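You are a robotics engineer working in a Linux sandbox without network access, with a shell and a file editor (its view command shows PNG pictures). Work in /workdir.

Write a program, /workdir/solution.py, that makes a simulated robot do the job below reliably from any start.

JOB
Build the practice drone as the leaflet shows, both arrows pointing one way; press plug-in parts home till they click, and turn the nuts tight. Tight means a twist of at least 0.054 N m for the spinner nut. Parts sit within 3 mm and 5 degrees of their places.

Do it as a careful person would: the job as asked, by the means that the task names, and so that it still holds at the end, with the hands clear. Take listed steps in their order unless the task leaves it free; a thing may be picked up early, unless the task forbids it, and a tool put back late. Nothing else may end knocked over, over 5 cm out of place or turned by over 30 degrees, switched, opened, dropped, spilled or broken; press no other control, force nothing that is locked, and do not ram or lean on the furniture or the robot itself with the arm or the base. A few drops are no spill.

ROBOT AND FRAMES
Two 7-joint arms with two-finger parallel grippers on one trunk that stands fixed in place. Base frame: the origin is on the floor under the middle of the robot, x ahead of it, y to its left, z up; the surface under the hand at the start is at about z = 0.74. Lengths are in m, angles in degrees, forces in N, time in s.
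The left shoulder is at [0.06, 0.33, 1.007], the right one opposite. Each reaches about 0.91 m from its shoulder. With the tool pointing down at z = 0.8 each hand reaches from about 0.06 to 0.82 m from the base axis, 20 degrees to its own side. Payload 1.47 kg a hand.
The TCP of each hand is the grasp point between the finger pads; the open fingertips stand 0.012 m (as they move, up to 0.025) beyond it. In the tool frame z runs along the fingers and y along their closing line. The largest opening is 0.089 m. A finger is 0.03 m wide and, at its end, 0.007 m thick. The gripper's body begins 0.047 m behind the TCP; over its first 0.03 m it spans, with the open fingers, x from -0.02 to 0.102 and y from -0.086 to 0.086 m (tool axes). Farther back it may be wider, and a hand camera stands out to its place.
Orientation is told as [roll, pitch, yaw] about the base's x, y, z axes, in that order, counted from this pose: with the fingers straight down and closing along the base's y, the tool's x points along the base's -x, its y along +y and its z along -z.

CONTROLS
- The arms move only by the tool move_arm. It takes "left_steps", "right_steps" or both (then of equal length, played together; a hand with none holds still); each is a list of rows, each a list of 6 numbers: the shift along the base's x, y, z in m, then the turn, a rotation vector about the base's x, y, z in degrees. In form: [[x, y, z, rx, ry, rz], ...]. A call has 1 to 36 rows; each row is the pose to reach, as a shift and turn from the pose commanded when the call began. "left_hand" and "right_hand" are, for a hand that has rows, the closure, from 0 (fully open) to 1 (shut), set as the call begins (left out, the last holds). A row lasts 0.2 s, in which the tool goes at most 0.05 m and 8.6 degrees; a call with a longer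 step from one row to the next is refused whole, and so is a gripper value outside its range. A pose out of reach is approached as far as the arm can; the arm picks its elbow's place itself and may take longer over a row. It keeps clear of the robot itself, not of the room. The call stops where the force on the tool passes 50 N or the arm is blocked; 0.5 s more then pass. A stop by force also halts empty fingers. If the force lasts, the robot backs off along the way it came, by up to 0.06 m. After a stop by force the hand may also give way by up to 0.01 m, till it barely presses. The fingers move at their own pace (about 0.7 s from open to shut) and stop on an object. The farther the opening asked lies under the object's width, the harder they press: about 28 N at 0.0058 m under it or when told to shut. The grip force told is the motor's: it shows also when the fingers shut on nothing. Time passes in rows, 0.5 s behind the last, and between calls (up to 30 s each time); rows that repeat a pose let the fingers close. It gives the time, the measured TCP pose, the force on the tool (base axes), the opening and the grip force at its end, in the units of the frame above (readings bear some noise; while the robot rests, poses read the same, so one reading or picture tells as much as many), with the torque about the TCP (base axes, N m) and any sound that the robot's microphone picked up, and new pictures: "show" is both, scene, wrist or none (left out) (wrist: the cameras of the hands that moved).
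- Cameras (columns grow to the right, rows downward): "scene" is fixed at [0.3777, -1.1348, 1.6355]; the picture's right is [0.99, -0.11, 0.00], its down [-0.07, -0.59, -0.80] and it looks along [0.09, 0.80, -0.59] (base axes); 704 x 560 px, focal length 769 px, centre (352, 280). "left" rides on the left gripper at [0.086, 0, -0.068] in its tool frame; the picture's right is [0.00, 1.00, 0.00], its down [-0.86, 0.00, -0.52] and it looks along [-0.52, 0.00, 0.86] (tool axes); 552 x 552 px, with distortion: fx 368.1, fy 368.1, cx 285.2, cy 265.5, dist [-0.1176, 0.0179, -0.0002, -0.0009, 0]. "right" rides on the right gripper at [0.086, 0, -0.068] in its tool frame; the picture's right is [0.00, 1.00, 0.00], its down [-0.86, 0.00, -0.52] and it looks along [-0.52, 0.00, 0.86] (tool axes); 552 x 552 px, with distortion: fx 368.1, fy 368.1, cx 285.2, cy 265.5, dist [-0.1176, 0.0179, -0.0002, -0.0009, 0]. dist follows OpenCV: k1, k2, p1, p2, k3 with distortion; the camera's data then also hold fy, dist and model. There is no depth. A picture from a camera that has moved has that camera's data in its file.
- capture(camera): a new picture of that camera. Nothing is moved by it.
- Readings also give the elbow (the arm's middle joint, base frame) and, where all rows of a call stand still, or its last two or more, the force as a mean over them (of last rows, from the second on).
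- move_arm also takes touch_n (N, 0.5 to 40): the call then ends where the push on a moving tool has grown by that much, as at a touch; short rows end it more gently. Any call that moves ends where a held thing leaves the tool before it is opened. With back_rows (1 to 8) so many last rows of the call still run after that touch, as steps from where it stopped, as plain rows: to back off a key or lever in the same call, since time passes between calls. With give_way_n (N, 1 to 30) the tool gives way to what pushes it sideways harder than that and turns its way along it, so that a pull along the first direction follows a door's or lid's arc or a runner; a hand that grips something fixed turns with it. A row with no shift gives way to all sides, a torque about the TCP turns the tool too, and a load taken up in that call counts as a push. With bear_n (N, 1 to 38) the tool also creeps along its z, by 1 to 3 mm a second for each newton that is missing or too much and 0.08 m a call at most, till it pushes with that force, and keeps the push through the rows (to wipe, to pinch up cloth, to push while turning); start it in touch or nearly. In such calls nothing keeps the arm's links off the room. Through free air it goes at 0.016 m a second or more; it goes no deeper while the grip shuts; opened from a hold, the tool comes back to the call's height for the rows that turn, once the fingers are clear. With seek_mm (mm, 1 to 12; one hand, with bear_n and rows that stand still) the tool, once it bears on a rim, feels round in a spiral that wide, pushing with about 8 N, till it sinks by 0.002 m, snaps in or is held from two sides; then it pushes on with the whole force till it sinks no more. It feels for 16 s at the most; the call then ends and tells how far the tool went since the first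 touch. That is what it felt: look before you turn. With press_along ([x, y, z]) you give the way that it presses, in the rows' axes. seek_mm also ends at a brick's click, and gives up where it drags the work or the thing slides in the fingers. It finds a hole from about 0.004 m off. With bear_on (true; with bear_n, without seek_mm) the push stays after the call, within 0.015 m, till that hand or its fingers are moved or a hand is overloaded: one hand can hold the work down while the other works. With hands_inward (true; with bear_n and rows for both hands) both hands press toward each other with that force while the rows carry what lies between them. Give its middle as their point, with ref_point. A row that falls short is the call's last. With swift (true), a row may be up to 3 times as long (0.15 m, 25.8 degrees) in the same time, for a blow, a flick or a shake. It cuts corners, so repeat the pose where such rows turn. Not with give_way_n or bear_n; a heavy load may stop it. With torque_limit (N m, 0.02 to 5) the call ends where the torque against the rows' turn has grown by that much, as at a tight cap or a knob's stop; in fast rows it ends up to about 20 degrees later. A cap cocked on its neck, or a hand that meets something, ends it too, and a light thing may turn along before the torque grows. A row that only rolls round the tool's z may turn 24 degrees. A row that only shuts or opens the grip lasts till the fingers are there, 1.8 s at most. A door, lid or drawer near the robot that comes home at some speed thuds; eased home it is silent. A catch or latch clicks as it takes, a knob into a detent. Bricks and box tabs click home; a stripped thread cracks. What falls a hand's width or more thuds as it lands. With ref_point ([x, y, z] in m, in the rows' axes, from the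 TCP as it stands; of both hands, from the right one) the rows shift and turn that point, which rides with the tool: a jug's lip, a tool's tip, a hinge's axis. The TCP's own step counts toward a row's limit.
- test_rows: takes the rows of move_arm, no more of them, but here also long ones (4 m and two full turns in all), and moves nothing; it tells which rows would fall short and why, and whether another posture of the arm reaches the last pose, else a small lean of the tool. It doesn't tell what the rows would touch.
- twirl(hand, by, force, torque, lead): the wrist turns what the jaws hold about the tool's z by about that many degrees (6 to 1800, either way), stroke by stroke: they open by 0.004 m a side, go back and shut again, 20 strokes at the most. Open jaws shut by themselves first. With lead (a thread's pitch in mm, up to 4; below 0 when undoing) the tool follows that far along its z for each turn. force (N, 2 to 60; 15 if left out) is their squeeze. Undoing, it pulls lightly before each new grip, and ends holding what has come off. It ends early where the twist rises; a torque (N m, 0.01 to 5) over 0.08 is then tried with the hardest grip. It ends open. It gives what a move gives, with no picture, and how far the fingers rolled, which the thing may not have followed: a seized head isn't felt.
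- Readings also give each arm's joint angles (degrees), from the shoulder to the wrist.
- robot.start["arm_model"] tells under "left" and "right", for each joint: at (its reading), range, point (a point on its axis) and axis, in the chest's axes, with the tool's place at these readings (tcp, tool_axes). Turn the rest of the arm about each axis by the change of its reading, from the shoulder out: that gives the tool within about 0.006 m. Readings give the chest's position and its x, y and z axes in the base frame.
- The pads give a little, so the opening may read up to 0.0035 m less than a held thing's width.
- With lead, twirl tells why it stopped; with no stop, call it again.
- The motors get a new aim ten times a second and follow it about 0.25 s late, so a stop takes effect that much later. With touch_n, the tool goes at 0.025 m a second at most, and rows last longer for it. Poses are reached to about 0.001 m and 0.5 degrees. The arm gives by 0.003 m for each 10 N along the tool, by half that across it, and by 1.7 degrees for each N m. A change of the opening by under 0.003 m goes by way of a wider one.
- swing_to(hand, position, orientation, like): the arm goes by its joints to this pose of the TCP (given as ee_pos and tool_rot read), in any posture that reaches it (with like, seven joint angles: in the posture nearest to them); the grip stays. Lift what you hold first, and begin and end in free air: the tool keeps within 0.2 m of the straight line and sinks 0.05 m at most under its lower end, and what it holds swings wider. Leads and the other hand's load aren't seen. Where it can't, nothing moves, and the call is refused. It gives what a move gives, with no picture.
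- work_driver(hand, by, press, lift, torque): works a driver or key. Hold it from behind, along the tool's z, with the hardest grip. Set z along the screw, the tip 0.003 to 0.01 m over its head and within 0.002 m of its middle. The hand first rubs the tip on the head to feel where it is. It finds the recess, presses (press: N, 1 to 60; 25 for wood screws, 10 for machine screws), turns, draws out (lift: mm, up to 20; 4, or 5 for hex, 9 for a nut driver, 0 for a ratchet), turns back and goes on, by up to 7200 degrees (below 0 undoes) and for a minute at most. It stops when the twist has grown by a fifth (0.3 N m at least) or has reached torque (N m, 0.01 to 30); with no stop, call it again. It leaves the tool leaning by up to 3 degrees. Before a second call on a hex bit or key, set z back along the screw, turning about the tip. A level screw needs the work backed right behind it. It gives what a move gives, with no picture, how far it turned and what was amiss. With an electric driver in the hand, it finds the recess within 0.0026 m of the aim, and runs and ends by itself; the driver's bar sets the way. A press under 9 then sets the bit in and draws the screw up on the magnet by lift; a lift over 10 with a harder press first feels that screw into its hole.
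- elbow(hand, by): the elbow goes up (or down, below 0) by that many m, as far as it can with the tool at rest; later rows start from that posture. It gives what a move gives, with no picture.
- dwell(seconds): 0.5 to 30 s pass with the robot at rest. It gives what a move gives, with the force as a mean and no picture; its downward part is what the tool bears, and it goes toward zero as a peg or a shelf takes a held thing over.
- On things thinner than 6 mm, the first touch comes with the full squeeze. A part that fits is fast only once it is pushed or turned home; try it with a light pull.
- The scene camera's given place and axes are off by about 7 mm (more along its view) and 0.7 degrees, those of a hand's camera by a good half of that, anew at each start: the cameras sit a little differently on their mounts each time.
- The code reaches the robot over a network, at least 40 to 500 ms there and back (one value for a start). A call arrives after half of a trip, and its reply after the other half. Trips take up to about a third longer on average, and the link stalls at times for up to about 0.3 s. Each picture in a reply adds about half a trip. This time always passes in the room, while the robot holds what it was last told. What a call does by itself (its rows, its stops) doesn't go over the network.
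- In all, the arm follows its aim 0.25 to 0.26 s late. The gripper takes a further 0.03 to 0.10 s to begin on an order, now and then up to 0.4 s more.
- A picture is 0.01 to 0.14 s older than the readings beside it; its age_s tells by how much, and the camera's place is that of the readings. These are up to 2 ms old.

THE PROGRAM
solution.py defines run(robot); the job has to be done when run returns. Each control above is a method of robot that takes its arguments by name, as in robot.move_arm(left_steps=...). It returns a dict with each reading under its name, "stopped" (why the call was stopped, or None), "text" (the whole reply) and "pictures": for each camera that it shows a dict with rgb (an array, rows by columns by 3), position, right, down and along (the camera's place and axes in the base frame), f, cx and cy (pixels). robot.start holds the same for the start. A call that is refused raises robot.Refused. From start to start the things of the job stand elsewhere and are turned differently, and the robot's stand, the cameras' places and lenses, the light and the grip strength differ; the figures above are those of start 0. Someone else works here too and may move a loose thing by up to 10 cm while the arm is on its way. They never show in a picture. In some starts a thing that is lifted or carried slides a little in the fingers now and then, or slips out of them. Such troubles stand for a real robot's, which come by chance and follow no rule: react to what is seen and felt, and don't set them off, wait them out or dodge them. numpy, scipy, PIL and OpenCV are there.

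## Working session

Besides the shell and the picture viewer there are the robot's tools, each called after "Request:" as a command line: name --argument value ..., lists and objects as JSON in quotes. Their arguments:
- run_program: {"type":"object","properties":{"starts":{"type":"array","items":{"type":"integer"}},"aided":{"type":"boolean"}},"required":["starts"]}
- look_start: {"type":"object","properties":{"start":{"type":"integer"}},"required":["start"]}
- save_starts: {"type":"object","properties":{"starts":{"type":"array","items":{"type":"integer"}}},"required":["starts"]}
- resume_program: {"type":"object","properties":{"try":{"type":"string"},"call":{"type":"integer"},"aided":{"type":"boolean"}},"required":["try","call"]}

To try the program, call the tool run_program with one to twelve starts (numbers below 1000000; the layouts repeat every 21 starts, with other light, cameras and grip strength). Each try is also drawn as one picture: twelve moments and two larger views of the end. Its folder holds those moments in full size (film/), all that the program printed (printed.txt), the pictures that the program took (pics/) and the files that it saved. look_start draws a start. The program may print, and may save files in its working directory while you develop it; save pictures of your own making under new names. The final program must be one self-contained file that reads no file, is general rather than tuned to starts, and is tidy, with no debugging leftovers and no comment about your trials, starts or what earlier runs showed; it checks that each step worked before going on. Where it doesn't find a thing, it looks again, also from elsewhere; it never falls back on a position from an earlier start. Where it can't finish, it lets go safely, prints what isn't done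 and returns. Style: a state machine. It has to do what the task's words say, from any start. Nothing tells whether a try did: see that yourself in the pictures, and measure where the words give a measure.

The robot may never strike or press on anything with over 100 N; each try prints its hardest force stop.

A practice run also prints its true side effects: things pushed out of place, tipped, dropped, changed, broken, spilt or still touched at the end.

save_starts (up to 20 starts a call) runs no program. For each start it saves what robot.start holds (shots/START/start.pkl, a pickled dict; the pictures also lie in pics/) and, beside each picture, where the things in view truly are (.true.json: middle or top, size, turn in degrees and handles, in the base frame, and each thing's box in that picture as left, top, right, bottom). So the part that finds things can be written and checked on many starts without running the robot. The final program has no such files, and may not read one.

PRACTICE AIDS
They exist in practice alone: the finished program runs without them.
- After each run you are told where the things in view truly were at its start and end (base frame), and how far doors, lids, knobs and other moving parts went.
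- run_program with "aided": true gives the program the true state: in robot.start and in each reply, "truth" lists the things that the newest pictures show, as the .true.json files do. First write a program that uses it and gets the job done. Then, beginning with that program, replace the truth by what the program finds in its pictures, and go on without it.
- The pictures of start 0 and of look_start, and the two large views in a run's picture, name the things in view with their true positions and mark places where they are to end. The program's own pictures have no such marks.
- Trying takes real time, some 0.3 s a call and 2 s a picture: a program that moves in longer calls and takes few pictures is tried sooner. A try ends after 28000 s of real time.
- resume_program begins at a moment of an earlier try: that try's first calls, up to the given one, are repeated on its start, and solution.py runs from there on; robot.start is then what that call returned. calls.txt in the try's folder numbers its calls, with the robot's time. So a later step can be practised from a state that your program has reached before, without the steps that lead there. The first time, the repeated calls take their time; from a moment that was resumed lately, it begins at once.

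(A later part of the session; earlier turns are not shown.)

View /workdir/tmp/p.png

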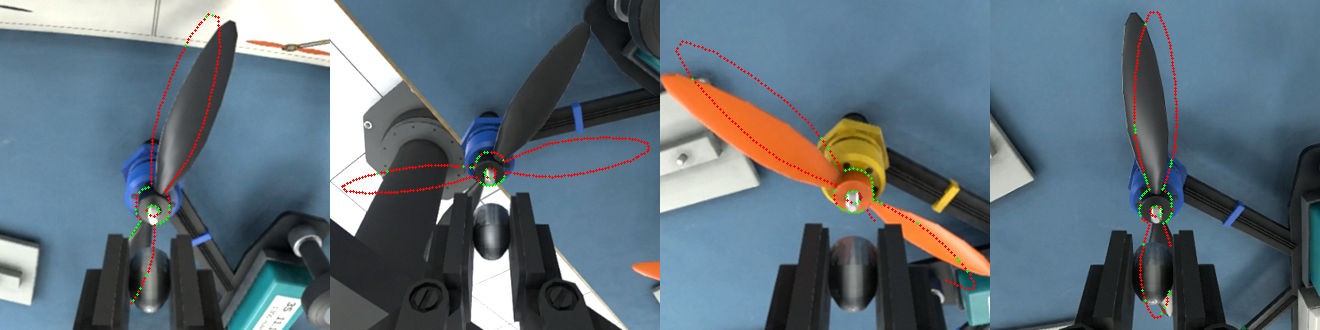

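```bash
cd /workdir && cp -r src tmp/src_028 && wc -l src/*.py && ls dev | head -100 | tr '\n' ' ' && grep -n "^def \|^class \|    def " src/60_job.py
```

```text
   100 src/00_head.py
    98 src/10_solids.py
   122 src/15_parts.py
   208 src/20_vision.py
   227 src/25_find.py
    94 src/27_nut.py
   124 src/30_space.py
   258 src/40_arm.py
   207 src/50_plan.py
   638 src/60_job.py
  2076 total
a.py base0.py build.sh c1.py c2.py crop.py ctx.sh drop.py dry.py e1.py e10.py e2.py e3.py e4.py e5.py e6.py e7.py e8.py e9.py ed.py f1.py f2.py last.py lib.py mem.py mont.py n1.py n10.py n11.py n12.py n13.py n14.py n15.py n16.py n17.py n18.py n2.py n3.py n4.py n5.py n6.py n7.py n8.py n9.py names.py nl.py nm.py nut.sh pic.py pops.py pz.py q.py s1.py shapes.py t1.py t2.py t3.py trace.py u1.py u2.py u3.py u4.py u5.py u6.py v0.py v1.py v2.py v3.py v4.py v5.py v6.py w1.py w2.py w3.py w4.py why.sh x1.py x2.py x3.py x4.py xr.sh y1.py y2.py 12:class GiveUp(Exception):
16:class Job:
19:    def __init__(self, robot):
38:    def run(self):
57:    def seat(self):
60:    def drone(self, steps, frame=None):
64:    def finished(self, frame):
69:    def things(self, without=None):
72:    def room(self, without=None):
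75:    def latched(self):
83:    def use(self, arm):
89:    def tour(self, offset=0):
100:    def look_at(self, target, distance, arm=None):
111:    def track_frame(self, views, others=()):
121:    def as_spun(self, step, views):
129:    def relocate_frame(self):
136:    def sighting(self, kind, views, centre, half, least=0.55):
147:    def wider(self, views):
153:    def survey(self):
178:    def take_stock(self, views, area):
186:    def choose(self):
205:    def turned_clear(self, step):
211:    def would_be_hemmed_in(self, part):
219:    def handiest(self, kind):
226:    def slide_frame(self):
259:    def search(self):
278:    def future_room(self):
282:    def make_plan(self):
286:        def useful(moved):
298:    def inspect(self):
313:    def make_room(self):
327:    def grasp(self):
348:    def take_hold(self, tool, width):
358:    def close_on(self, width):
363:    def let_go(self, width):
370:    def track_held(self):
379:    def tool_for(self, pose):
386:    def carry(self):
392:    def set_down(self):
409:    def line_up(self):
427:    def insert(self):
435:    def press_home(self):
439:        def home():
455:    def set_nut(self):
459:        def perched():
473:    def regrip(self):
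492:    def straddle_nut(self):
499:    def tighten(self):
513:    def press_motor(self):
528:    def seen_at_seat(self, step, views):
539:    def seen_closely(self, step):
543:    def check(self):
564:    def recover(self):
588:    def put_back(self):
603:    def final_check(self):
621:    def abandon(self, reason):
632:def title(step):
636:def run(robot):
```

```bash
cd /workdir && cat src/50_plan.py
```

```text
# ---------------------------------------------------------------- planning

SLACK = 12 * MM  # how much wider than a part the fingers open
UPRIGHT_REACH = 0.685  # from a shoulder, with the fingers straight down
CLEAR = 50 * MM  # how far the hand rises from a part that it has let go

Grip = namedtuple("Grip", "cost lean width pose")  # pose: the tool in the part's frame
Plan = namedtuple("Plan", "cost arm grip goal")


@functools.lru_cache(maxsize=None)
def grips(kind):
    """Ways to hold the part across its axis, the firmest first; lean is the angle of the fingers to that axis."""
    if kind.period in (0, 60):
        widths = dict.fromkeys(range(0, 360, 15), kind.widths[0])
    else:
        widths = {90 * i + half: width for i, width in enumerate(kind.widths) for half in (0, 180)}
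    leans = (0, 10, 20, 25, 30, 37, 45, 53) + (() if kind in ROTORS.values() else (60, 75, 90, 105, 127, 135, 143, 180))
    leans = {side * lean for side in (-1, 1) for lean in leans}
    found = []
    for heading, lean, bite, slide in itertools.product(widths, sorted(leans), (1, 0.5, 0), (0, -6, 6, -10, 10)):
        width = widths[heading]
        pose = tool_pose(Z * kind.band.mean(), heading, lean) @ shift([slide * MM, 0, bite * np.ptp(kind.band) / 2 - fingertip(width)])
        found.append(Grip(0.5 * abs(lean) + 8 * (1 - bite) + 0.5 * abs(slide) + 200 * width, abs(lean), width, pose))
    return sorted(found, key=lambda grip: grip.cost)


def awkwardness(arm, tools, width, room, floor):
    """The cost of each pose of the tool at a part whose lowest point is at floor; infinite if it can't be taken."""
    tools = np.reshape(tools, (-1, 4, 4))
    cost = np.full(len(tools), np.inf)
    tips = gripper_points(round(width / MM))[0]
    fine = spread(tools, tips)[..., 2].min(axis=1) > floor + 0.9 * MM
    for opening in width + SLACK, width:
        fine[fine] = room.intrusion(tools[fine], opening) < 0
    cost[fine] = arm.strain(raised(tools[fine], CLEAR)) + 40 * room.crowding(tools[fine], width + SLACK)
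    return cost


def holds_on(arm, part, room, most_lean):
    """The grips that this arm can take on the part where it is, the best first."""
    if room.overhangs(part):
        return []
    options = [grip for grip in grips(part.kind) if grip.lean <= most_lean]
    tools = part.pose @ np.array([grip.pose for grip in options])
    slant = np.degrees(np.arcsin(np.minimum(abs(tools[:, 2, 1]), 1)))
    widths, costs = np.array([grip.width for grip in options]), np.full(len(options), np.inf)
    for width in part.kind.widths:
        chosen = (widths == width) & (slant < 25) & (tools[:, 2, 2] < -0.45)
        costs[chosen] = awkwardness(arm, tools[chosen], width, room, part.kind.bottom(part.pose)) + 2 * slant[chosen]
    holds = [grip._replace(cost=grip.cost + cost) for grip, cost in zip(options, costs) if cost < np.inf]
    return sorted(holds, key=lambda grip: grip.cost)


def handy(arms, part, room):
    """Whether the part is easy to pick up."""
    return any(grip.cost < 25 for arm in arms for grip in holds_on(arm, part, room, 30))


def plan_move(kind, holds, goals, room):
    """The best arm, grip and goal, from each arm's holds; None if there is none."""
    best, goals = Plan(np.inf, None, None, None), np.array(goals)
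    floors = np.array([max(kind.bottom(goal) - 4 * MM * (goal[2, 3] < TABLE + 0.02), TABLE) for goal in goals])
    for arm, options in holds.items():
        for width in {grip.width for grip in options}:
            fitting = [grip for grip in options if grip.width == width]
            size = max(4, 200 // len(goals))
            for first in range(0, len(fitting), size):
                batch = fitting[first:first + size]
                if batch[0].cost >= best.cost:
                    break
                tools = np.array([goals @ grip.pose for grip in batch])
                costs = awkwardness(arm, tools, width, room, np.tile(floors, len(batch))).reshape(len(batch), -1)
                costs += np.array([[grip.cost] for grip in batch])
                if costs.min() < best.cost:
                    i, j = np.unravel_index(costs.argmin(), costs.shape)
                    best = Plan(costs[i, j], arm, batch[i], goals[j])
    return best if best.arm else None


def seats(kind, seat):
    """The seat, in each of the turns in which the part fits it."""
    return [seat @ turn(Z * yaw) for yaw in range(0, 360, kind.period or 15)]


def plan_fitting(arms, part, seat, room):
    """A way to bring the part to its seat in one go. A nut has to be held along its axis to be turned."""
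    most_lean = 0 if part.kind in THREADED else 75 if part.kind is MAST else 30
    if tilt(part.pose) > 30 and part.kind is not MAST:
        return None
    return plan_move(part.kind, {arm: holds_on(arm, part, room, most_lean) for arm in arms}, seats(part.kind, seat), room)


def free_spots(part, space, givers, takers):
    """Bare spots for the part that a giver and a taker reach, the roomy and near ones first."""
    radius = length(part.kind.points[:, :2]).max()
    give, take = (np.min([abs(arm.distance(CHART) - 0.47) for arm in arms], axis=0) for arms in (givers, takers))
    merit = np.minimum(space - radius, 0.05) - 0.08 * length(CHART - place(part.pose)) - 0.05 * np.maximum(give, take)
    merit[(space < min(radius, 0.03) + 0.015) | (give > 0.28) | (take > UPRIGHT_REACH - 0.48)] = -np.inf
    while merit.max() > -np.inf:
        spot = CHART[np.unravel_index(merit.argmax(), merit.shape)]
        merit[length(CHART - spot) < 0.06] = -np.inf
        yield spot


def stances(part, space, spot, remaining, gap):
    """The part over the spot, in all turns that there is space for, raised toward upright till that much tilt remains."""
    up, slope = part.pose[:3, 2], tilt(part.pose)
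    if 135 < slope != remaining:
        attitudes = [turn(Y * remaining) @ turn(Z * roll) for roll in range(0, 360, 90)]
    else:
        attitudes = [turn(unit(np.cross(up, Z)) * (slope - remaining)) @ moved_to(part.pose, 0)]
    poses = [part.kind.set_on(shift(spot) @ turn(Z * yaw) @ attitude @ shift(-part.kind.middle), TABLE + gap)
             for yaw in range(0, 360, 30) for attitude in attitudes]
    return [pose for pose in poses if under(space, apply(pose, part.kind.points)).min() > 0.012]


def plan_relay(part, holds, takers, room, space, useful):
    """A way to stand the part on a free spot, in a pose that is useful; else to leave it handier than it is."""
    givers = [arm for arm in holds if holds[arm]]
    spots = list(itertools.islice(free_spots(part, space, givers, takers), 14)) if givers else []
    slope, second_best = tilt(part.pose), None
    ways = [(0, 0)] if slope < 30 else [(0, 0), (0, 4 * MM), (15, 2 * MM), (slope, 0)] if slope < 135 else [(90, 0), (90, 3 * MM), (slope, 0)]
    for (remaining, gap), spot in itertools.product(ways, spots):
        goals = stances(part, space, spot, remaining, gap)
        if remaining == slope > 30:
            nearest = min(givers, key=lambda arm: arm.distance(spot))
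            goals.sort(key=lambda goal: goal[:3, 2] @ (spot - nearest.shoulder))
            del goals[2:]
        plan = goals and plan_move(part.kind, holds, goals, room)
        if plan and (slope > 30 or useful(Part(part.kind, plan.goal))):
            return plan
        second_best = second_best or plan
    return second_best or None


def frame_grips():
    """The tool holding the frame by its battery tray or by one of its arms."""
    handles = [(np.array([0, y, 31.5]), 90, 41.8) for y in (-12, -45)]
    handles += [(apply(turn(Z * angle), [0, out, 19]), angle + 90, 16.4) for angle in ARM_ANGLES.values() for out in (72, 113)]
    return [Grip(0.2 * length(point) + abs(lean), abs(lean), width * MM,
                 tool_pose(point * MM, heading + half, lean) @ shift(-Z * fingertip(width * MM)))
            for point, heading, width in handles for half in (0, 180) for lean in (0, -15, 15)]


SOCKET_POINTS = np.array(list(SOCKETS.values())) * MM


def overreach(arms, frames):
    """For each pose of the frame, arm and socket: how far the socket is beyond that arm's reach."""
    return np.stack([arm.distance(spread(frames, SOCKET_POINTS)) for arm in arms], axis=1) - UPRIGHT_REACH


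def plan_slide(arms, drone, ground, loose, covered):
    """Where to slide the drone so that all sockets are in reach and the covered points lie free, and what is in the way."""
    frame = drone[0].pose
    steps = np.array([(x, y, 0, 0, 0, yaw) for x in np.arange(-0.24, 0.1, 0.015) for y in np.arange(-0.15, 0.16, 0.015)
                      for yaw in range(-40, 41, 10)])
    beyond = overreach(arms, [nudged(frame, step) for step in steps])
    fine = beyond.min(axis=1).max(axis=1) < -8 * MM
    steps, beyond = steps[fine], beyond[fine]
    paths = np.array([[nudged(frame, step * share) for share in np.linspace(0.1, 1, 10)] for step in steps])
    costs = (beyond > 0).sum(axis=(1, 2)) + 20 * np.maximum(beyond - 0.08, 0).sum(axis=(1, 2))
    costs += 10 * length(steps[:, :3]) + abs(steps[:, 5]) / 30
    space = Room(ground, []).clearance()
    least = np.minimum(under(space, apply(frame, SOCKET_POINTS)) - CELL, 0.025)
    costs[(under(space, spread(paths, SOCKET_POINTS)) < least).reshape(len(steps), -1).any(axis=1)] = np.inf
    shape = distance_to(relief(drone))
    backs = frame @ np.linalg.inv(paths)
    if covered:  # what lies there may be dragged along, which must not be over the table's edge
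        freed = under(shape, spread(backs[:, -1], np.array(covered)))
        inland = under(distance_to(~ground.top), spread(np.linalg.inv(backs[:, -1]), np.array(covered)))
        costs += 400 * (np.maximum(0.05 - freed, 0) + np.maximum(0.08 - inland, 0)).mean(axis=1)
    blocking = []
    for part in loose:
        points = apply(part.pose, part.kind.points)
        points = points[ConvexHull(points[:, :2]).vertices]
        gaps = under(shape, spread(backs, points)).reshape(len(steps), -1).min(axis=1)
        blocking.append(gaps < min(under(shape, points).min() - CELL, 0.015))
        costs += blocking[-1] * (12 if part.kind is MAST or covered else 3)
    if costs.min(initial=np.inf) == np.inf:
        raise Setback("there is no room to slide the frame")
    return paths[costs.argmin(), -1], [part for part, blocks in zip(loose, blocking) if blocks[costs.argmin()]]


def aimed_at(target, distance, heading, lean):
    """The pose of the tool in which its camera looks at the target from that distance."""
    pose = tool_pose(np.zeros(3), heading, lean)
    return moved_to(pose, target - apply(pose @ MOUNT, Z * distance))


def viewpoints(arm, target, distance, room, things):
    """Two poses from which the camera sees the target: from above, and well to one side of that."""
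    poses = np.array([aimed_at(target, distance * farther, arm.azimuth(target) + heading, lean)
                      for farther in (1, 1.3, 1.7) for heading in range(-120, 121, 30) for lean in (0, 31, 55)])
    eyes = (poses @ MOUNT)[:, :3, 3]
    costs = arm.strain(poses) + 100 * length(eyes - target)
    costs[room.intrusion(poses, OPEN) > -0.02] = np.inf
    for thing in things:
        start = apply(inverse(thing.pose), target)
        for solid in thing.solids:
            costs += 20 * solid.hides(start, apply(inverse(thing.pose), eyes))
    first = (costs + 0.3 * angle_between(eyes - target, Z)).argmin()
    second = (costs + np.maximum(30 - angle_between(eyes - target, eyes[first] - target), 0)).argmin()
    return poses[[first, second]] if costs[first] < np.inf else []
```

```bash
cd /workdir && sed -n 1,330p src/60_job.py
```

```text
# ---------------------------------------------------------------- the job

SURVEY = [(0.42, 0.60, 0.34, 0, 31), (0.70, 0.52, 0.42, 0, 31), (0.72, 0.31, 0.42, 0, 31), (0.46, 0.45, 0.34, 0, 31),
          (0.47, 0.29, 0.34, 0, 31), (0.42, 0.11, 0.34, 0, 45), (0.70, 0.10, 0.42, 0, 31),
          (0.58, 0.18, 0.42, -90, -5), (0.58, 0.45, 0.42, -90, -5)]  # x, y, distance, heading, lean, for the left hand
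KINDS = [CONTROLLER, BATTERY, *MOTORS.values(), ORANGE_PROPELLER, BLACK_PROPELLER, MAST, CANOPY, NUT]  # the plainest first
HOVER = 32 * MM
MOST_SETBACKS = MOST_RELAYS = 12  # in one step of the leaflet
MOST_REPAIRS = 3  # after the last step


class GiveUp(Exception):
    """The job can't be finished."""


class Job:
    """The state machine. Each state is a method that returns the next one."""

    def __init__(self, robot):
        self.sounds = []
        self.arms = [Arm(robot, hand, self.sounds) for hand in HANDS]
        self.arm = self.arms[1]
        self.frame = self.ground = None
        self.todo, self.done, self.loose = list(LEAFLET), [], []
        self.part = self.plan = self.view = None
        self.errand = "fit"  # or "aside": what is to happen to self.part
        self.keep_clear = []  # what a part that is put aside has to stay away from
        self.cleared = []  # the parts that were to be put aside, once for each try
        self.covered = []  # points on the table that the drone is to be slid away from
        self.direct = False  # whether the plan ends at the seat
        self.held = None  # the pose of the part in the tool's frame
        self.astray = False  # whether the part is away from where it was last seen at rest
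        self.seated = False  # whether it has been left in its seat
        self.bumped = False  # whether something was met where nothing was known
        self.latches = {}  # for each plug-in place: whether its catch was last heard to take
        self.setbacks = self.relays = self.repairs = 0

    def run(self):
        state = self.survey
        try:
            while state:
                try:
                    state = state()
                except (Setback, ValueError, IndexError, cv2.error) as setback:  # the latter: pictures that make no sense
                    self.setbacks += 1
                    if self.setbacks > MOST_SETBACKS:
                        raise GiveUp(setback) from setback
                    print(f"Trying again: {setback}")
                    self.bumped |= isinstance(setback, Bump)
                    state = self.recover
        except GiveUp as reason:
            self.abandon(reason)

    # ---- what is where

    @property
    def seat(self):
        return self.frame @ self.todo[0].seat

    def drone(self, steps, frame=None):
        frame = self.frame if frame is None else frame
        return [Part(FRAME, frame)] + [Part(step.kind, frame @ step.seat) for step in steps]

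    def finished(self, frame):
        """The space that the whole drone will take."""
        sweeps = [Seen(SWEEP, frame @ step.seat) for step in LEAFLET if step.kind in PROPELLERS.values()]
        return self.drone(LEAFLET, frame) + sweeps

    def things(self, without=None):
        return self.drone(self.done) + [part for part in self.loose if part is not without]

    def room(self, without=None):
        return Room(self.ground, self.things(without))

    def latched(self):
        """Whether the catch at this step's place holds, by the last sound heard there."""
        where = self.todo[0].arm or self.todo[0].kind
        if self.sounds:
            self.latches[where] = self.sounds[-1] != "pop"
            self.sounds.clear()
        return self.latches.get(where, False)

    def use(self, arm):
        """Only one arm is over the table at a time."""
        if arm is not self.arm:
            self.arm.park()
            self.arm = arm

    def tour(self, offset=0):
        views = []
        for arm in sorted(self.arms, key=lambda arm: arm is self.arm):
            self.use(arm)
            arm.climb()
            arm.stay(opening=OPEN)
            for x, y, distance, heading, lean in SURVEY:
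                arm.swing(aimed_at(np.array([x, (y + offset) * arm.side, TABLE]), distance, heading * arm.side, lean))
                views.append(arm.look())
        return views

    def look_at(self, target, distance, arm=None):
        self.use(arm or min(self.arms, key=lambda arm: arm.distance(target) - 0.1 * (arm is self.arm)))
        room, views = self.room(), []
        for pose in viewpoints(self.arm, target, distance, room, self.things(self.part))[::-1]:
            with contextlib.suppress(FellShort):
                self.arm.travel(pose, room, opening=OPEN)
            views.append(self.arm.look())
        if not views:
            raise Setback("there is no place to look from")
        return views

    def track_frame(self, views, others=()):
        """Corrects the frame's pose by these views; tells whether they show it where it was."""
        hiding = [*self.things(self.part)[1:], *others]
        found = fit(views, FRAME.solids, self.frame, ON_TABLE * [[1], [1], [0.01]], hiding, (14, 7, 3, 2))
        if found.score < (0.4 if length(place(found.pose) - place(self.frame)) < 2 * MM else 0.55):
            return False
        self.frame = found.pose
        self.done = [self.as_spun(step, views) if step.kind in PROPELLERS.values() else step for step in self.done]
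        return True

    def as_spun(self, step, views):
        """The step, with its propeller turned as the views show it."""
        poses = [step.seat @ turn(Z * yaw) for yaw in range(0, 180, 3)]
        blades = np.array([(x, y, 4.6) for x in np.r_[-70:-29:5, 30:71:5] for y in (-5, 0, 5)]) * MM
        points = spread(self.frame @ poses, blades)
        votes = sum(levelled(view, evidence(view, step.kind.colour, self.drone([])), points).sum(axis=1) for view in views)
        return step._replace(seat=poses[votes.argmax()]) if votes.max() > max(votes[0], 0) + 20 else step

    def relocate_frame(self):
        views = self.look_at(place(self.frame), 0.36)
        if not self.track_frame(views):
            self.frame = next((pose for pose in map(find_frame, self.wider(views)) if pose is not None), self.frame)
            if not self.track_frame(self.look_at(place(self.frame), 0.36)):
                raise Setback("the frame is not where it was")

    def sighting(self, kind, views, centre, half, least=0.55):
        """Where these views show the part at hand, on the table or else on the drone; None if they don't."""
        known = self.things(self.part)
        finds = find(kind, views, known, centre, half, axis=self.part.axis if self.part else Z)
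        if not finds or finds[0].score < 0.7:
            heights = TABLE + relief(known)
            finds += [found for floor in FLOORS for found in find(kind, views, known, centre, half, floor=floor)
                      if under(heights, apply(found.pose, kind.points)).max() > kind.bottom(found.pose) - 8 * MM]
        best = max(finds, key=lambda found: found.score, default=None)
        return best.pose if best and best.score > least else None

    def wider(self, views):
        yield views
        yield self.tour(0.02 * (self.setbacks % 3 - 1))

    # ---- states: getting ready

    def survey(self):
        views = self.tour(-0.02 * self.setbacks)
        for arm in self.arms:
            arm.lens.balance([view for view in views if view.lens is arm.lens])
        frame = find_frame(views)
        if frame is None:
            raise Setback("the frame is not in sight")
        ground = Ground(views, [Part(FRAME, frame)])
        room = Room(ground, [])
        for arm in sorted(self.arms, key=lambda arm: arm is not self.arm):
            self.use(arm)
            for heading, height in (-110, 0.21), (-60, 0.13), (0, 0.21), (60, 0.13), (110, 0.21):
                pose = tool_pose(place(frame) + Z * height, arm.azimuth(place(frame)) + heading)
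                while arm.distance(place(pose)) > 0.4 and (arm.strain(pose)[0] == np.inf or room.intrusion(pose, OPEN)[0] > -0.04):
                    pose = arm.drawn_in(pose, 0.02)
                arm.swing(pose)
                views.append(arm.look())
        found = calibrate(views, frame)
        if found.score < 0.6:
            raise Setback("the pictures of the frame don't agree")
        self.frame = found.pose
        self.take_stock(views, ground.area)
        self.ground = Ground(views, self.things())
        return self.choose

    def take_stock(self, views, area):
        """Finds all the parts that are still to be fitted."""
        self.loose = []
        for kind in KINDS:
            count = sum(step.kind is kind for step in self.todo)
            if count:
                self.loose += [Part(kind, found.pose) for found in find(kind, views, self.things(), *area, count)[:count]]

    def choose(self):
        """Decides what to handle next: the frame, a part that is in the way, or the next part of the leaflet."""
        self.part, self.astray, self.seated = None, False, False
        if not self.todo:
            return self.final_check
        kind = self.todo[0].kind
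        spare = 8 * MM if any(step.arm for step in self.done) else 0
        motors_due = self.todo[0].arm and overreach(self.arms, self.frame).min(axis=1).max() > spare
        if self.covered or motors_due or min(arm.distance(place(self.seat)) for arm in self.arms) > UPRIGHT_REACH + 0.01:
            return self.slide_frame
        self.part, self.errand, self.keep_clear = self.handiest(kind), "fit", self.finished(self.frame)
        if kind in PROPELLERS.values():
            self.todo[0] = self.turned_clear(self.todo[0])
        hemmed = self.todo[0].arm and next(filter(self.would_be_hemmed_in, self.loose), None)
        if hemmed:
            self.part, self.errand = hemmed, "aside"
            self.cleared.append(hemmed)
        return self.inspect if self.part else self.search

    def turned_clear(self, step):
        """The step, with its propeller so turned that the blades keep away from the other loose parts."""
        gaps = np.minimum(distance_to(relief([part for part in self.loose if part is not self.part])), 0.04)
        poses = [shift(place(step.seat)) @ turn(Z * (ARM_ANGLES[step.arm] + yaw)) for yaw in (0, 15, -15, 30, -30, 45, -45)]
        return step._replace(seat=max(poses, key=lambda pose: gaps[relief([Part(step.kind, self.frame @ pose)]) > 0].mean()))

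    def would_be_hemmed_in(self, part):
        """Whether the next step (for a nut: any later one) would leave little room to pick this part up."""
        step = self.todo[0]
        if part is self.part or length(part.middle - place(self.seat)) > 0.2 or self.cleared.count(part) > 1:
            return False
        coming = self.finished(self.frame) if part.kind is NUT else self.drone([step])
        return not handy(self.arms, part, Room(self.ground, self.things(part) + coming))

    def handiest(self, kind):
        """Of the loose parts of this kind, the one that leaves the best pairing with the seats; after setbacks, another."""
        parts = [part for part in self.loose if part.kind is kind]
        sides = [(self.frame @ step.seat)[1, 3] for step in self.todo if step.kind is kind]
        parts.sort(key=lambda part: part.pose[1, 3])
        return parts[(sorted(sides).index(sides[0]) + self.setbacks // 4) % len(parts)] if parts else None

    def slide_frame(self):
        """Slides the frame over the table, to bring its sockets into reach or to get at something under it."""
        covered, self.covered = self.covered, []
        goal, blocking = plan_slide(self.arms, self.drone(self.done), self.ground, self.loose, covered)
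        if blocking:
            step = step_between(self.frame, goal)
            self.keep_clear = self.finished(goal) + [Part(FRAME, nudged(self.frame, step * k / 8)) for k in range(8)]
            self.part, self.errand = blocking[0], "aside"
            return self.inspect
        self.relocate_frame()
        options = []
        for arm, grip in itertools.product(self.arms, frame_grips()):
            cost = grip.cost
            for frame in self.frame, goal:
                room = Room(self.ground, self.drone([step for step in self.done if step.kind is not BATTERY], frame)[1:] + self.loose)
                cost += awkwardness(arm, frame @ grip.pose, grip.width, room, TABLE)[0]
            options.append(Plan(cost, arm, grip, goal))
        cost, arm, grip, _ = min(options, key=lambda plan: plan.cost)
        if cost == np.inf:
            raise Setback("the frame can't be gripped")
        self.use(arm)
        arm.travel(raised(self.frame @ grip.pose, CLEAR), self.room(), opening=grip.width + SLACK)
        if not self.track_frame([arm.look()]):
            raise Setback("the frame has moved")
        self.take_hold(self.frame @ grip.pose, grip.width)
        arm.move(goal @ grip.pose, fast=6 * MM)
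        self.frame = goal
        self.let_go(grip.width)
        self.relocate_frame()
        return self.choose

    # ---- states: picking a part up

    def search(self):
        """Looks for the part round its last place, then over the whole table; failing that, in its seat or under the drone."""
        kind = self.part.kind if self.part else self.todo[0].kind
        self.loose, self.astray = [part for part in self.loose if part is not self.part], False
        near = self.look_at(self.part.middle if self.part else place(self.frame), 0.36)
        for views in self.wider(near):
            self.track_frame(views)
            wary = views is near and self.setbacks % 3 == 2  # a faint find must not keep the search from going wider
            pose = self.sighting(kind, views, *self.ground.area, 0.72 if wary else 0.55)
            if pose is not None:
                self.loose.append(Part(kind, pose))
                self.ground.explain(self.loose[-1])
                return self.choose
        if self.part and self.errand == "fit" and (kind is NUT or self.seen_closely(self.todo[0])):
            return self.regrip
        if self.setbacks % 4 == 3:
            self.covered = list(apply(self.frame, np.linspace(-Y, Y, 5) * 0.08))
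        raise Setback(f"the {kind.name} is not in sight")

    def future_room(self):
        """The room without the part at hand, and with all that it has to keep clear of."""
        return Room(self.ground, self.things(self.part) + self.keep_clear)

    def make_plan(self):
        part, room, future = self.part, self.room(self.part), self.future_room()
        fitting = self.errand == "fit"

        def useful(moved):
            return plan_fitting(self.arms, moved, self.seat, room) if fitting else handy(self.arms, moved, future)

        self.plan = fitting and useful(part)
        self.direct = bool(self.plan)
        if not self.direct:
            holds = {arm: holds_on(arm, part, room, 180) for arm in self.arms}
            takers = [arm for arm in self.arms if fitting and arm.distance(place(self.seat)) < UPRIGHT_REACH + 0.02]
            for arms in filter(None, (takers, self.arms)):
                self.plan = self.plan or plan_relay(part, holds, arms, room, future.clearance(), useful)
        return self.plan

    def inspect(self):
        """Measures the part from close by and plans its move."""
        part, plan = self.part, self.make_plan()
        views = self.look_at(part.middle, 0.17 + part.kind.radius / 2, plan.arm if plan else None)
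        if length(part.middle - place(self.frame)) < 0.22:
            self.track_frame(views)
        pose = self.sighting(part.kind, views, part.middle, 0.04 + part.kind.radius)
        if pose is None:
            self.astray = True
            raise Setback(f"the {part.kind.name} is not where it was")
        before, part.pose = part.middle, pose
        if length(part.middle - before) > 0.03:
            raise Setback(f"the {part.kind.name} has moved")
        return self.grasp if self.make_plan() else self.make_room

    def make_room(self):
        """Has the nearest thing moved away from a part that can't be gripped."""
        part = self.part
        gaps = distance_to(relief([part]))
        near = [(gaps[relief([other]) > 0].min(), other) for other in self.loose if other is not part and self.cleared.count(other) < 2]
        gap, other = min(near + [(gaps[relief(self.drone(self.done)) > 0].min(), None)], key=lambda pair: pair[0])
        if gap < 0.04 and other:
            self.keep_clear.append(part)
            self.part, self.errand = other, "aside"
            self.cleared.append(other)
            return self.inspect
        self.covered = [apply(part.pose, solid.middle) for solid in part.solids[:3]] if gap < 0.04 else []
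        raise Setback(f"there is no way to move the {part.kind.name}")

    def grasp(self):
        part, (_, arm, grip, _) = self.part, self.plan
        others = self.things(part)
        self.use(arm)
```

```bash
cd /workdir && sed -n 330,640p src/60_job.py
```

```text
        self.use(arm)
        tool = part.pose @ grip.pose
        above = apply(part.pose, part.kind.points)[:, 2].max() - apply(tool, gripper_points(round(grip.width / MM))[0])[:, 2].min()
        arm.travel(raised(tool, above + 0.015), self.room(), opening=grip.width + SLACK)
        found = fit([arm.look()], part.solids, part.pose, ON_TABLE * [[1], [1], [0.01]], others, (6, 3, 2))
        if found.score < 0.4 or length(place(found.pose) - place(part.pose)) > 4 * MM:
            raise Setback(f"the {part.kind.name} has moved")
        self.take_hold(tool, grip.width)
        view = arm.look()
        pose = view.tool @ inverse(grip.pose)
        found = fit([view], part.solids, raised(pose, part.pose[2, 3] - pose[2, 3]), ON_TABLE * [[1], [1], [0.1]], others, (8, 4, 2))
        held = inverse(view.tool) @ found.pose
        if found.score < 0.45 and abs(place(held) - place(inverse(grip.pose)))[1] > 2 * MM:
            raise Setback(f"the {part.kind.name} does not sit in the fingers as planned")
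        self.held, self.astray = held, True
        arm.rise(HOVER)
        return self.carry

    def take_hold(self, tool, width):
        arm = self.arm
        arm.move(raised(tool, arm.aim[2, 3] - tool[2, 3]))
        if arm.creep(tool, 5, pace=3 * MM):
            if arm.pose[2, 3] > tool[2, 3] + 2 * MM:
                self.ground.rough |= relief([Seen(fingers(round(arm.opening / MM))[:2], tool)]) > 0
                raise Bump("the fingers met something")
            arm.move(tool)
        self.close_on(width)

    def close_on(self, width):
        self.arm.stay(4, opening=0)
        if not -4.5 * MM < self.arm.opening - width < 3 * MM:
            raise Setback("the fingers did not close on the part")

    def let_go(self, width):
        self.held = None
        self.arm.stay(3, opening=width + SLACK * 0.7)
        self.arm.rise(CLEAR)

    # ---- states: putting it in its place

    def track_held(self):
        """Takes a picture, and notes it if the part has slid down in the fingers."""
        view = self.arm.look()
        if self.arm.opening < self.plan.grip.width - 5 * MM:
            raise Setback(f"the {self.part.kind.name} has slipped out")
        self.part.pose = as_sunk(view, self.part.solids, view.tool @ self.held)
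        self.held = inverse(view.tool) @ self.part.pose
        return view

    def tool_for(self, pose):
        """The aim that brings the held part to that pose."""
        kind = self.part.kind
        if not kind.period:
            pose = pose @ turn(Z * bearing((inverse(pose) @ self.part.pose)[:3, 0]))
        return pose @ inverse(self.held)

    def carry(self):
        arm, goal = self.arm, self.plan.goal
        self.track_held()
        arm.travel(raised(goal, HOVER) @ self.plan.grip.pose, self.room(self.part), apply(self.held, self.part.kind.points), fast=20 * MM)
        return self.line_up if self.direct else self.set_down

    def set_down(self):
        arm, part = self.arm, self.part
        self.track_held()
        tool = self.tool_for(self.plan.goal)
        if not arm.creep(raised(tool, 6 * MM), 2.5, pace=4 * MM):
            arm.creep(raised(tool, -0.5 * MM), 2.5, pace=MM)
        if arm.pose[2, 3] > tool[2, 3] + 12 * MM:
            self.ground.top &= relief([Part(part.kind, self.plan.goal)]) == 0
            raise Bump("the spot is not free")
        part.pose, part.axis = part.kind.set_on(self.plan.goal, TABLE), self.plan.goal[:3, 2]
        self.let_go(self.plan.grip.width)
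        self.astray = False
        self.relays += 1
        if self.relays > MOST_RELAYS:
            raise GiveUp(f"the {part.kind.name} can't be brought to its place")
        return self.choose

    def line_up(self):
        """Brings the part right over its seat, as the camera sees both."""
        on_frame = inverse(self.frame) @ self.plan.goal
        for _ in range(3):
            if not self.track_frame([self.track_held()], [self.part]):
                raise Setback("the frame is not where it was")
            self.plan = self.plan._replace(goal=self.frame @ on_frame)
            tool = raised(self.tool_for(self.plan.goal), HOVER)
            if self.arm.is_at(tool, 3 * MM, 3):
                break
            self.arm.move(tool, fast=8 * MM)
        kind, grip = self.part.kind, self.plan.grip
        slip = place(self.held) - place(inverse(grip.pose))
        cramped = length(slip) > 3 * MM and self.room(self.part).intrusion(raised(tool, -HOVER), grip.width)[0] > 2 * MM
        if cramped or kind is NUT and slip[2] > 2.5 * MM:
            raise Setback(f"the {kind.name} has shifted in the fingers")
        return self.set_nut if kind is NUT else self.insert

    def insert(self):
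        """Lowers the part into its seat."""
        tool = self.tool_for(self.plan.goal)
        depth, force = (0.5 * MM, 3) if self.part.kind in PROPELLERS.values() else (3 * MM, 7)
        self.arm.move(raised(tool, 21 * MM), fast=4 * MM)
        self.arm.creep(raised(tool, -depth), force)
        return self.press_home

    def press_home(self):
        """Works the part down if it isn't yet; a plug-in part till it clicks."""
        arm, kind, tool = self.arm, self.part.kind, self.tool_for(self.plan.goal)

        def home():
            return arm.pose[2, 3] < tool[2, 3] + 2 * MM if kind in PROPELLERS.values() else self.latched()

        if not home():
            arm.press(12, seek_mm=3)
        if not home():
            arm.press(12, [np.r_[0, 0, 0, Z * 6 * np.sin(k * np.pi / 16)] for k in range(33)])
        if not home():
            arm.rise(HOVER)
            raise Setback(f"the {kind.name} did not go home")
        self.held, self.seated = None, True
        if kind in THREADED:
            return self.tighten
        self.let_go(self.plan.grip.width)
        return self.check

    def set_nut(self):
        """Lowers the nut till the tip of the shaft is well inside it."""
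        arm, tool = self.arm, self.tool_for(self.plan.goal)

        def perched():
            return arm.pose[2, 3] > tool[2, 3] + 5.5 * MM

        arm.move(raised(tool, 14 * MM), fast=4 * MM)
        arm.creep(raised(tool, 3 * MM), 3, pace=MM)
        for width in 2, 3:
            if perched():
                arm.press(8, seek_mm=width)
        if perched():
            arm.rise(HOVER)
            raise Setback("the nut did not go onto its shaft")
        self.held, self.seated = None, True
        return self.tighten

    def regrip(self):
        """Takes hold of the part again, if it is in its seat."""
        part = self.part
        part.pose, self.astray, self.seated = self.seat, True, False
        self.plan = plan_fitting(self.arms, part, self.seat, self.room(part))
        if not self.plan:
            raise Setback(f"the {part.kind.name} is out of reach")
        _, arm, grip, goal = self.plan
        self.use(arm)
        arm.travel(raised(goal @ grip.pose, CLEAR), self.room(), opening=grip.width + SLACK)
        self.track_frame([arm.look()], [part])
        part.pose = moved_to(goal, place(self.seat))
        self.take_hold(raised(part.pose @ grip.pose, 3 * MM), grip.width)
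        if part.kind in THREADED:
            self.seated = True
            return self.tighten
        self.held = inverse(arm.pose) @ part.pose
        return self.press_home

    def straddle_nut(self):
        """Opens the fingers round the nut and sets them upright, just over the propeller."""
        arm = self.arm
        arm.stay(3, opening=NUT.widths[0] + 8 * MM)
        height = (self.seat @ self.plan.grip.pose)[2, 3] + 2 * MM
        arm.move(tool_pose([*arm.aim[:2, 3], height], bearing(arm.aim[:3, 0])))

    def tighten(self):
        """Turns the nut to the torque, with a light squeeze while the thread catches. An early stop is tried twice."""
        turned, stops = 0, 0
        for _ in range(10):
            rolled, tight = self.arm.twirl(900, squeeze=12 if turned < 500 and not stops else 20)
            turned, stops = turned + rolled, stops + 1 if tight else 0
            if self.arm.opening < NUT.widths[0] - 5 * MM:
                self.seated = False
                raise Setback("the nut has left its shaft")
            self.straddle_nut()
            if stops > 1 or tight and turned > 1500:
                return self.press_motor
        raise Setback("the nut does not get tight")

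    def press_motor(self):
        """The nut may have drawn the motor out of its catch: turns it back into line, and presses it home beside the nut."""
        arm = self.arm
        self.close_on(NUT.widths[0])
        if not self.latched():
            arm.move(nudged(arm.aim, np.r_[0, 0, 0, Z * (3.5, 2, 5)[self.setbacks % 3]]))
        arm.stay(3, opening=NUT.widths[0] + 4 * MM)
        arm.press(10)
        if not self.latched():
            arm.press(16)
        arm.rise(CLEAR)
        if not self.latched():
            raise Setback("the motor did not click home again")
        return self.check

    def seen_at_seat(self, step, views):
        """Whether the views show the step's part in its place."""
        if not self.track_frame(views, self.drone([step])[1:]):
            return False
        step = next((other for other in self.done if title(other) == title(step)), step)
        seat = self.frame @ step.seat
        others = self.drone([other for other in self.done if other is not step])
        freedom = np.diag([0.2 * MM, 0.2 * MM, 5 * MM, 0, 0, 5])[[0, 1, 2, 5]]
        found = fit(views, step.kind.solids, seat, freedom, others, (8, 4, 2))
        return found.score > 0.45 and length(place(found.pose) - place(seat)) < 2.5 * MM

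    def seen_closely(self, step):
        self.relocate_frame()
        return self.seen_at_seat(step, self.look_at(apply(self.frame @ step.seat, step.kind.middle), 0.2))

    def check(self):
        """Makes sure by sight and sound that the step is done."""
        step, views = self.todo[0], [self.arm.look()]
        self.part.pose = self.seat
        if step.kind in PROPELLERS.values():
            step = self.as_spun(step, views)
        if not (self.seen_at_seat(step, views) or self.seen_closely(step)):
            self.seated = step.kind in THREADED
            raise Setback(f"the {step.kind.name} is not in its place")
        if not (self.latched() or step.kind in PROPELLERS.values()):
            raise Setback(f"the catch has let go of the {step.kind.name}")
        self.loose = [part for part in self.loose if part is not self.part]
        self.todo, self.done = self.todo[1:], self.done + [step]
        self.setbacks = self.relays = 0
        for arm in self.arms:
            arm.shunned.clear()
        print(f"Fitted: {title(step)}")
        return self.choose

    # ---- states: setbacks and the end

    def recover(self):
        """Frees the hand, putting down what it still holds, and takes the step up again."""
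        arm, part = self.arm, self.part
        if self.ground is None:
            return self.survey
        arm.shunned.append(arm.destination)
        arm.stay()
        if self.held is not None:
            part.pose = arm.pose @ self.held
        if self.held is not None and arm.opening > 2 * MM:
            self.put_back()
        else:
            self.let_go(min(arm.opening, OPEN - SLACK))
        if self.astray:
            part.pose, part.axis = part.kind.set_on(part.pose, TABLE), Z
        arm.park()
        self.relocate_frame()
        if self.seated:
            return self.check if part.kind in PROPELLERS.values() else self.regrip
        if self.bumped:
            self.bumped = self.astray = False
            self.take_stock(self.tour(), self.ground.area)
        return self.search if self.astray else self.choose

    def put_back(self):
        """Stands what the hand holds on a free spot."""
        arm, part = self.arm, self.part
        if arm.opening < self.plan.grip.width - 5 * MM:  # it has slid down and hangs by its thin top
            tips = apply(arm.pose, Z * fingertip(arm.opening))
            part.pose = raised(part.pose, tips[2] + 8 * MM - apply(part.pose, part.kind.points)[:, 2].max())
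            self.held = inverse(arm.pose) @ part.pose
        holds = {arm: [self.plan.grip._replace(pose=inverse(self.held), width=arm.opening)]}
        plan = plan_relay(part, holds, [arm], self.room(part), self.future_room().clearance(), bool)
        if not plan:
            raise GiveUp(f"there is no place to put the {part.kind.name} down")
        self.plan = plan
        self.carry()
        self.set_down()

    def final_check(self):
        """Looks whether all parts have stayed in their places (the canopy hides the controller), and refits those that haven't."""
        views = self.look_at(place(self.frame), 0.36)
        self.todo = [step for step in self.done
                     if step.kind is not CONTROLLER and not self.seen_at_seat(step, views) and not self.seen_closely(step)]
        if not self.todo:
            self.arm.park()
            print("The drone is built.")
            return None
        self.done = [step for step in self.done if title(step) not in map(title, self.todo)]
        rotors = [step._replace(kind=ROTORS[step.arm]) for step in self.todo if step.kind.colour == step.arm]
        self.todo = rotors + [step for step in self.todo if all(step.arm != other.arm for other in rotors)]
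        self.latches.clear()
        self.repairs += 1
        if self.repairs > MOST_REPAIRS or any(step.kind in PROPELLERS.values() for step in self.todo):
            raise GiveUp("not all parts have stayed in their places")
        return self.choose

    def abandon(self, reason):
        """Lowers what the hand still holds till it rests on something, lets go and leaves."""
        print(f"Stopped: {reason}. Not done: {', '.join(map(title, self.todo)) or 'the last check'}.")
        arm = self.arm
        with contextlib.suppress(Setback):
            if self.held is not None:
                arm.creep(raised(arm.aim, TABLE - self.part.kind.bottom(arm.aim @ self.held)), 2.5, pace=4 * MM)
            self.let_go(min(arm.opening, OPEN - SLACK))
            arm.park()


def title(step):
    return step.kind.name + (f" on the {step.arm} arm" if step.arm else "")


def run(robot):
    Job(robot).run()
```

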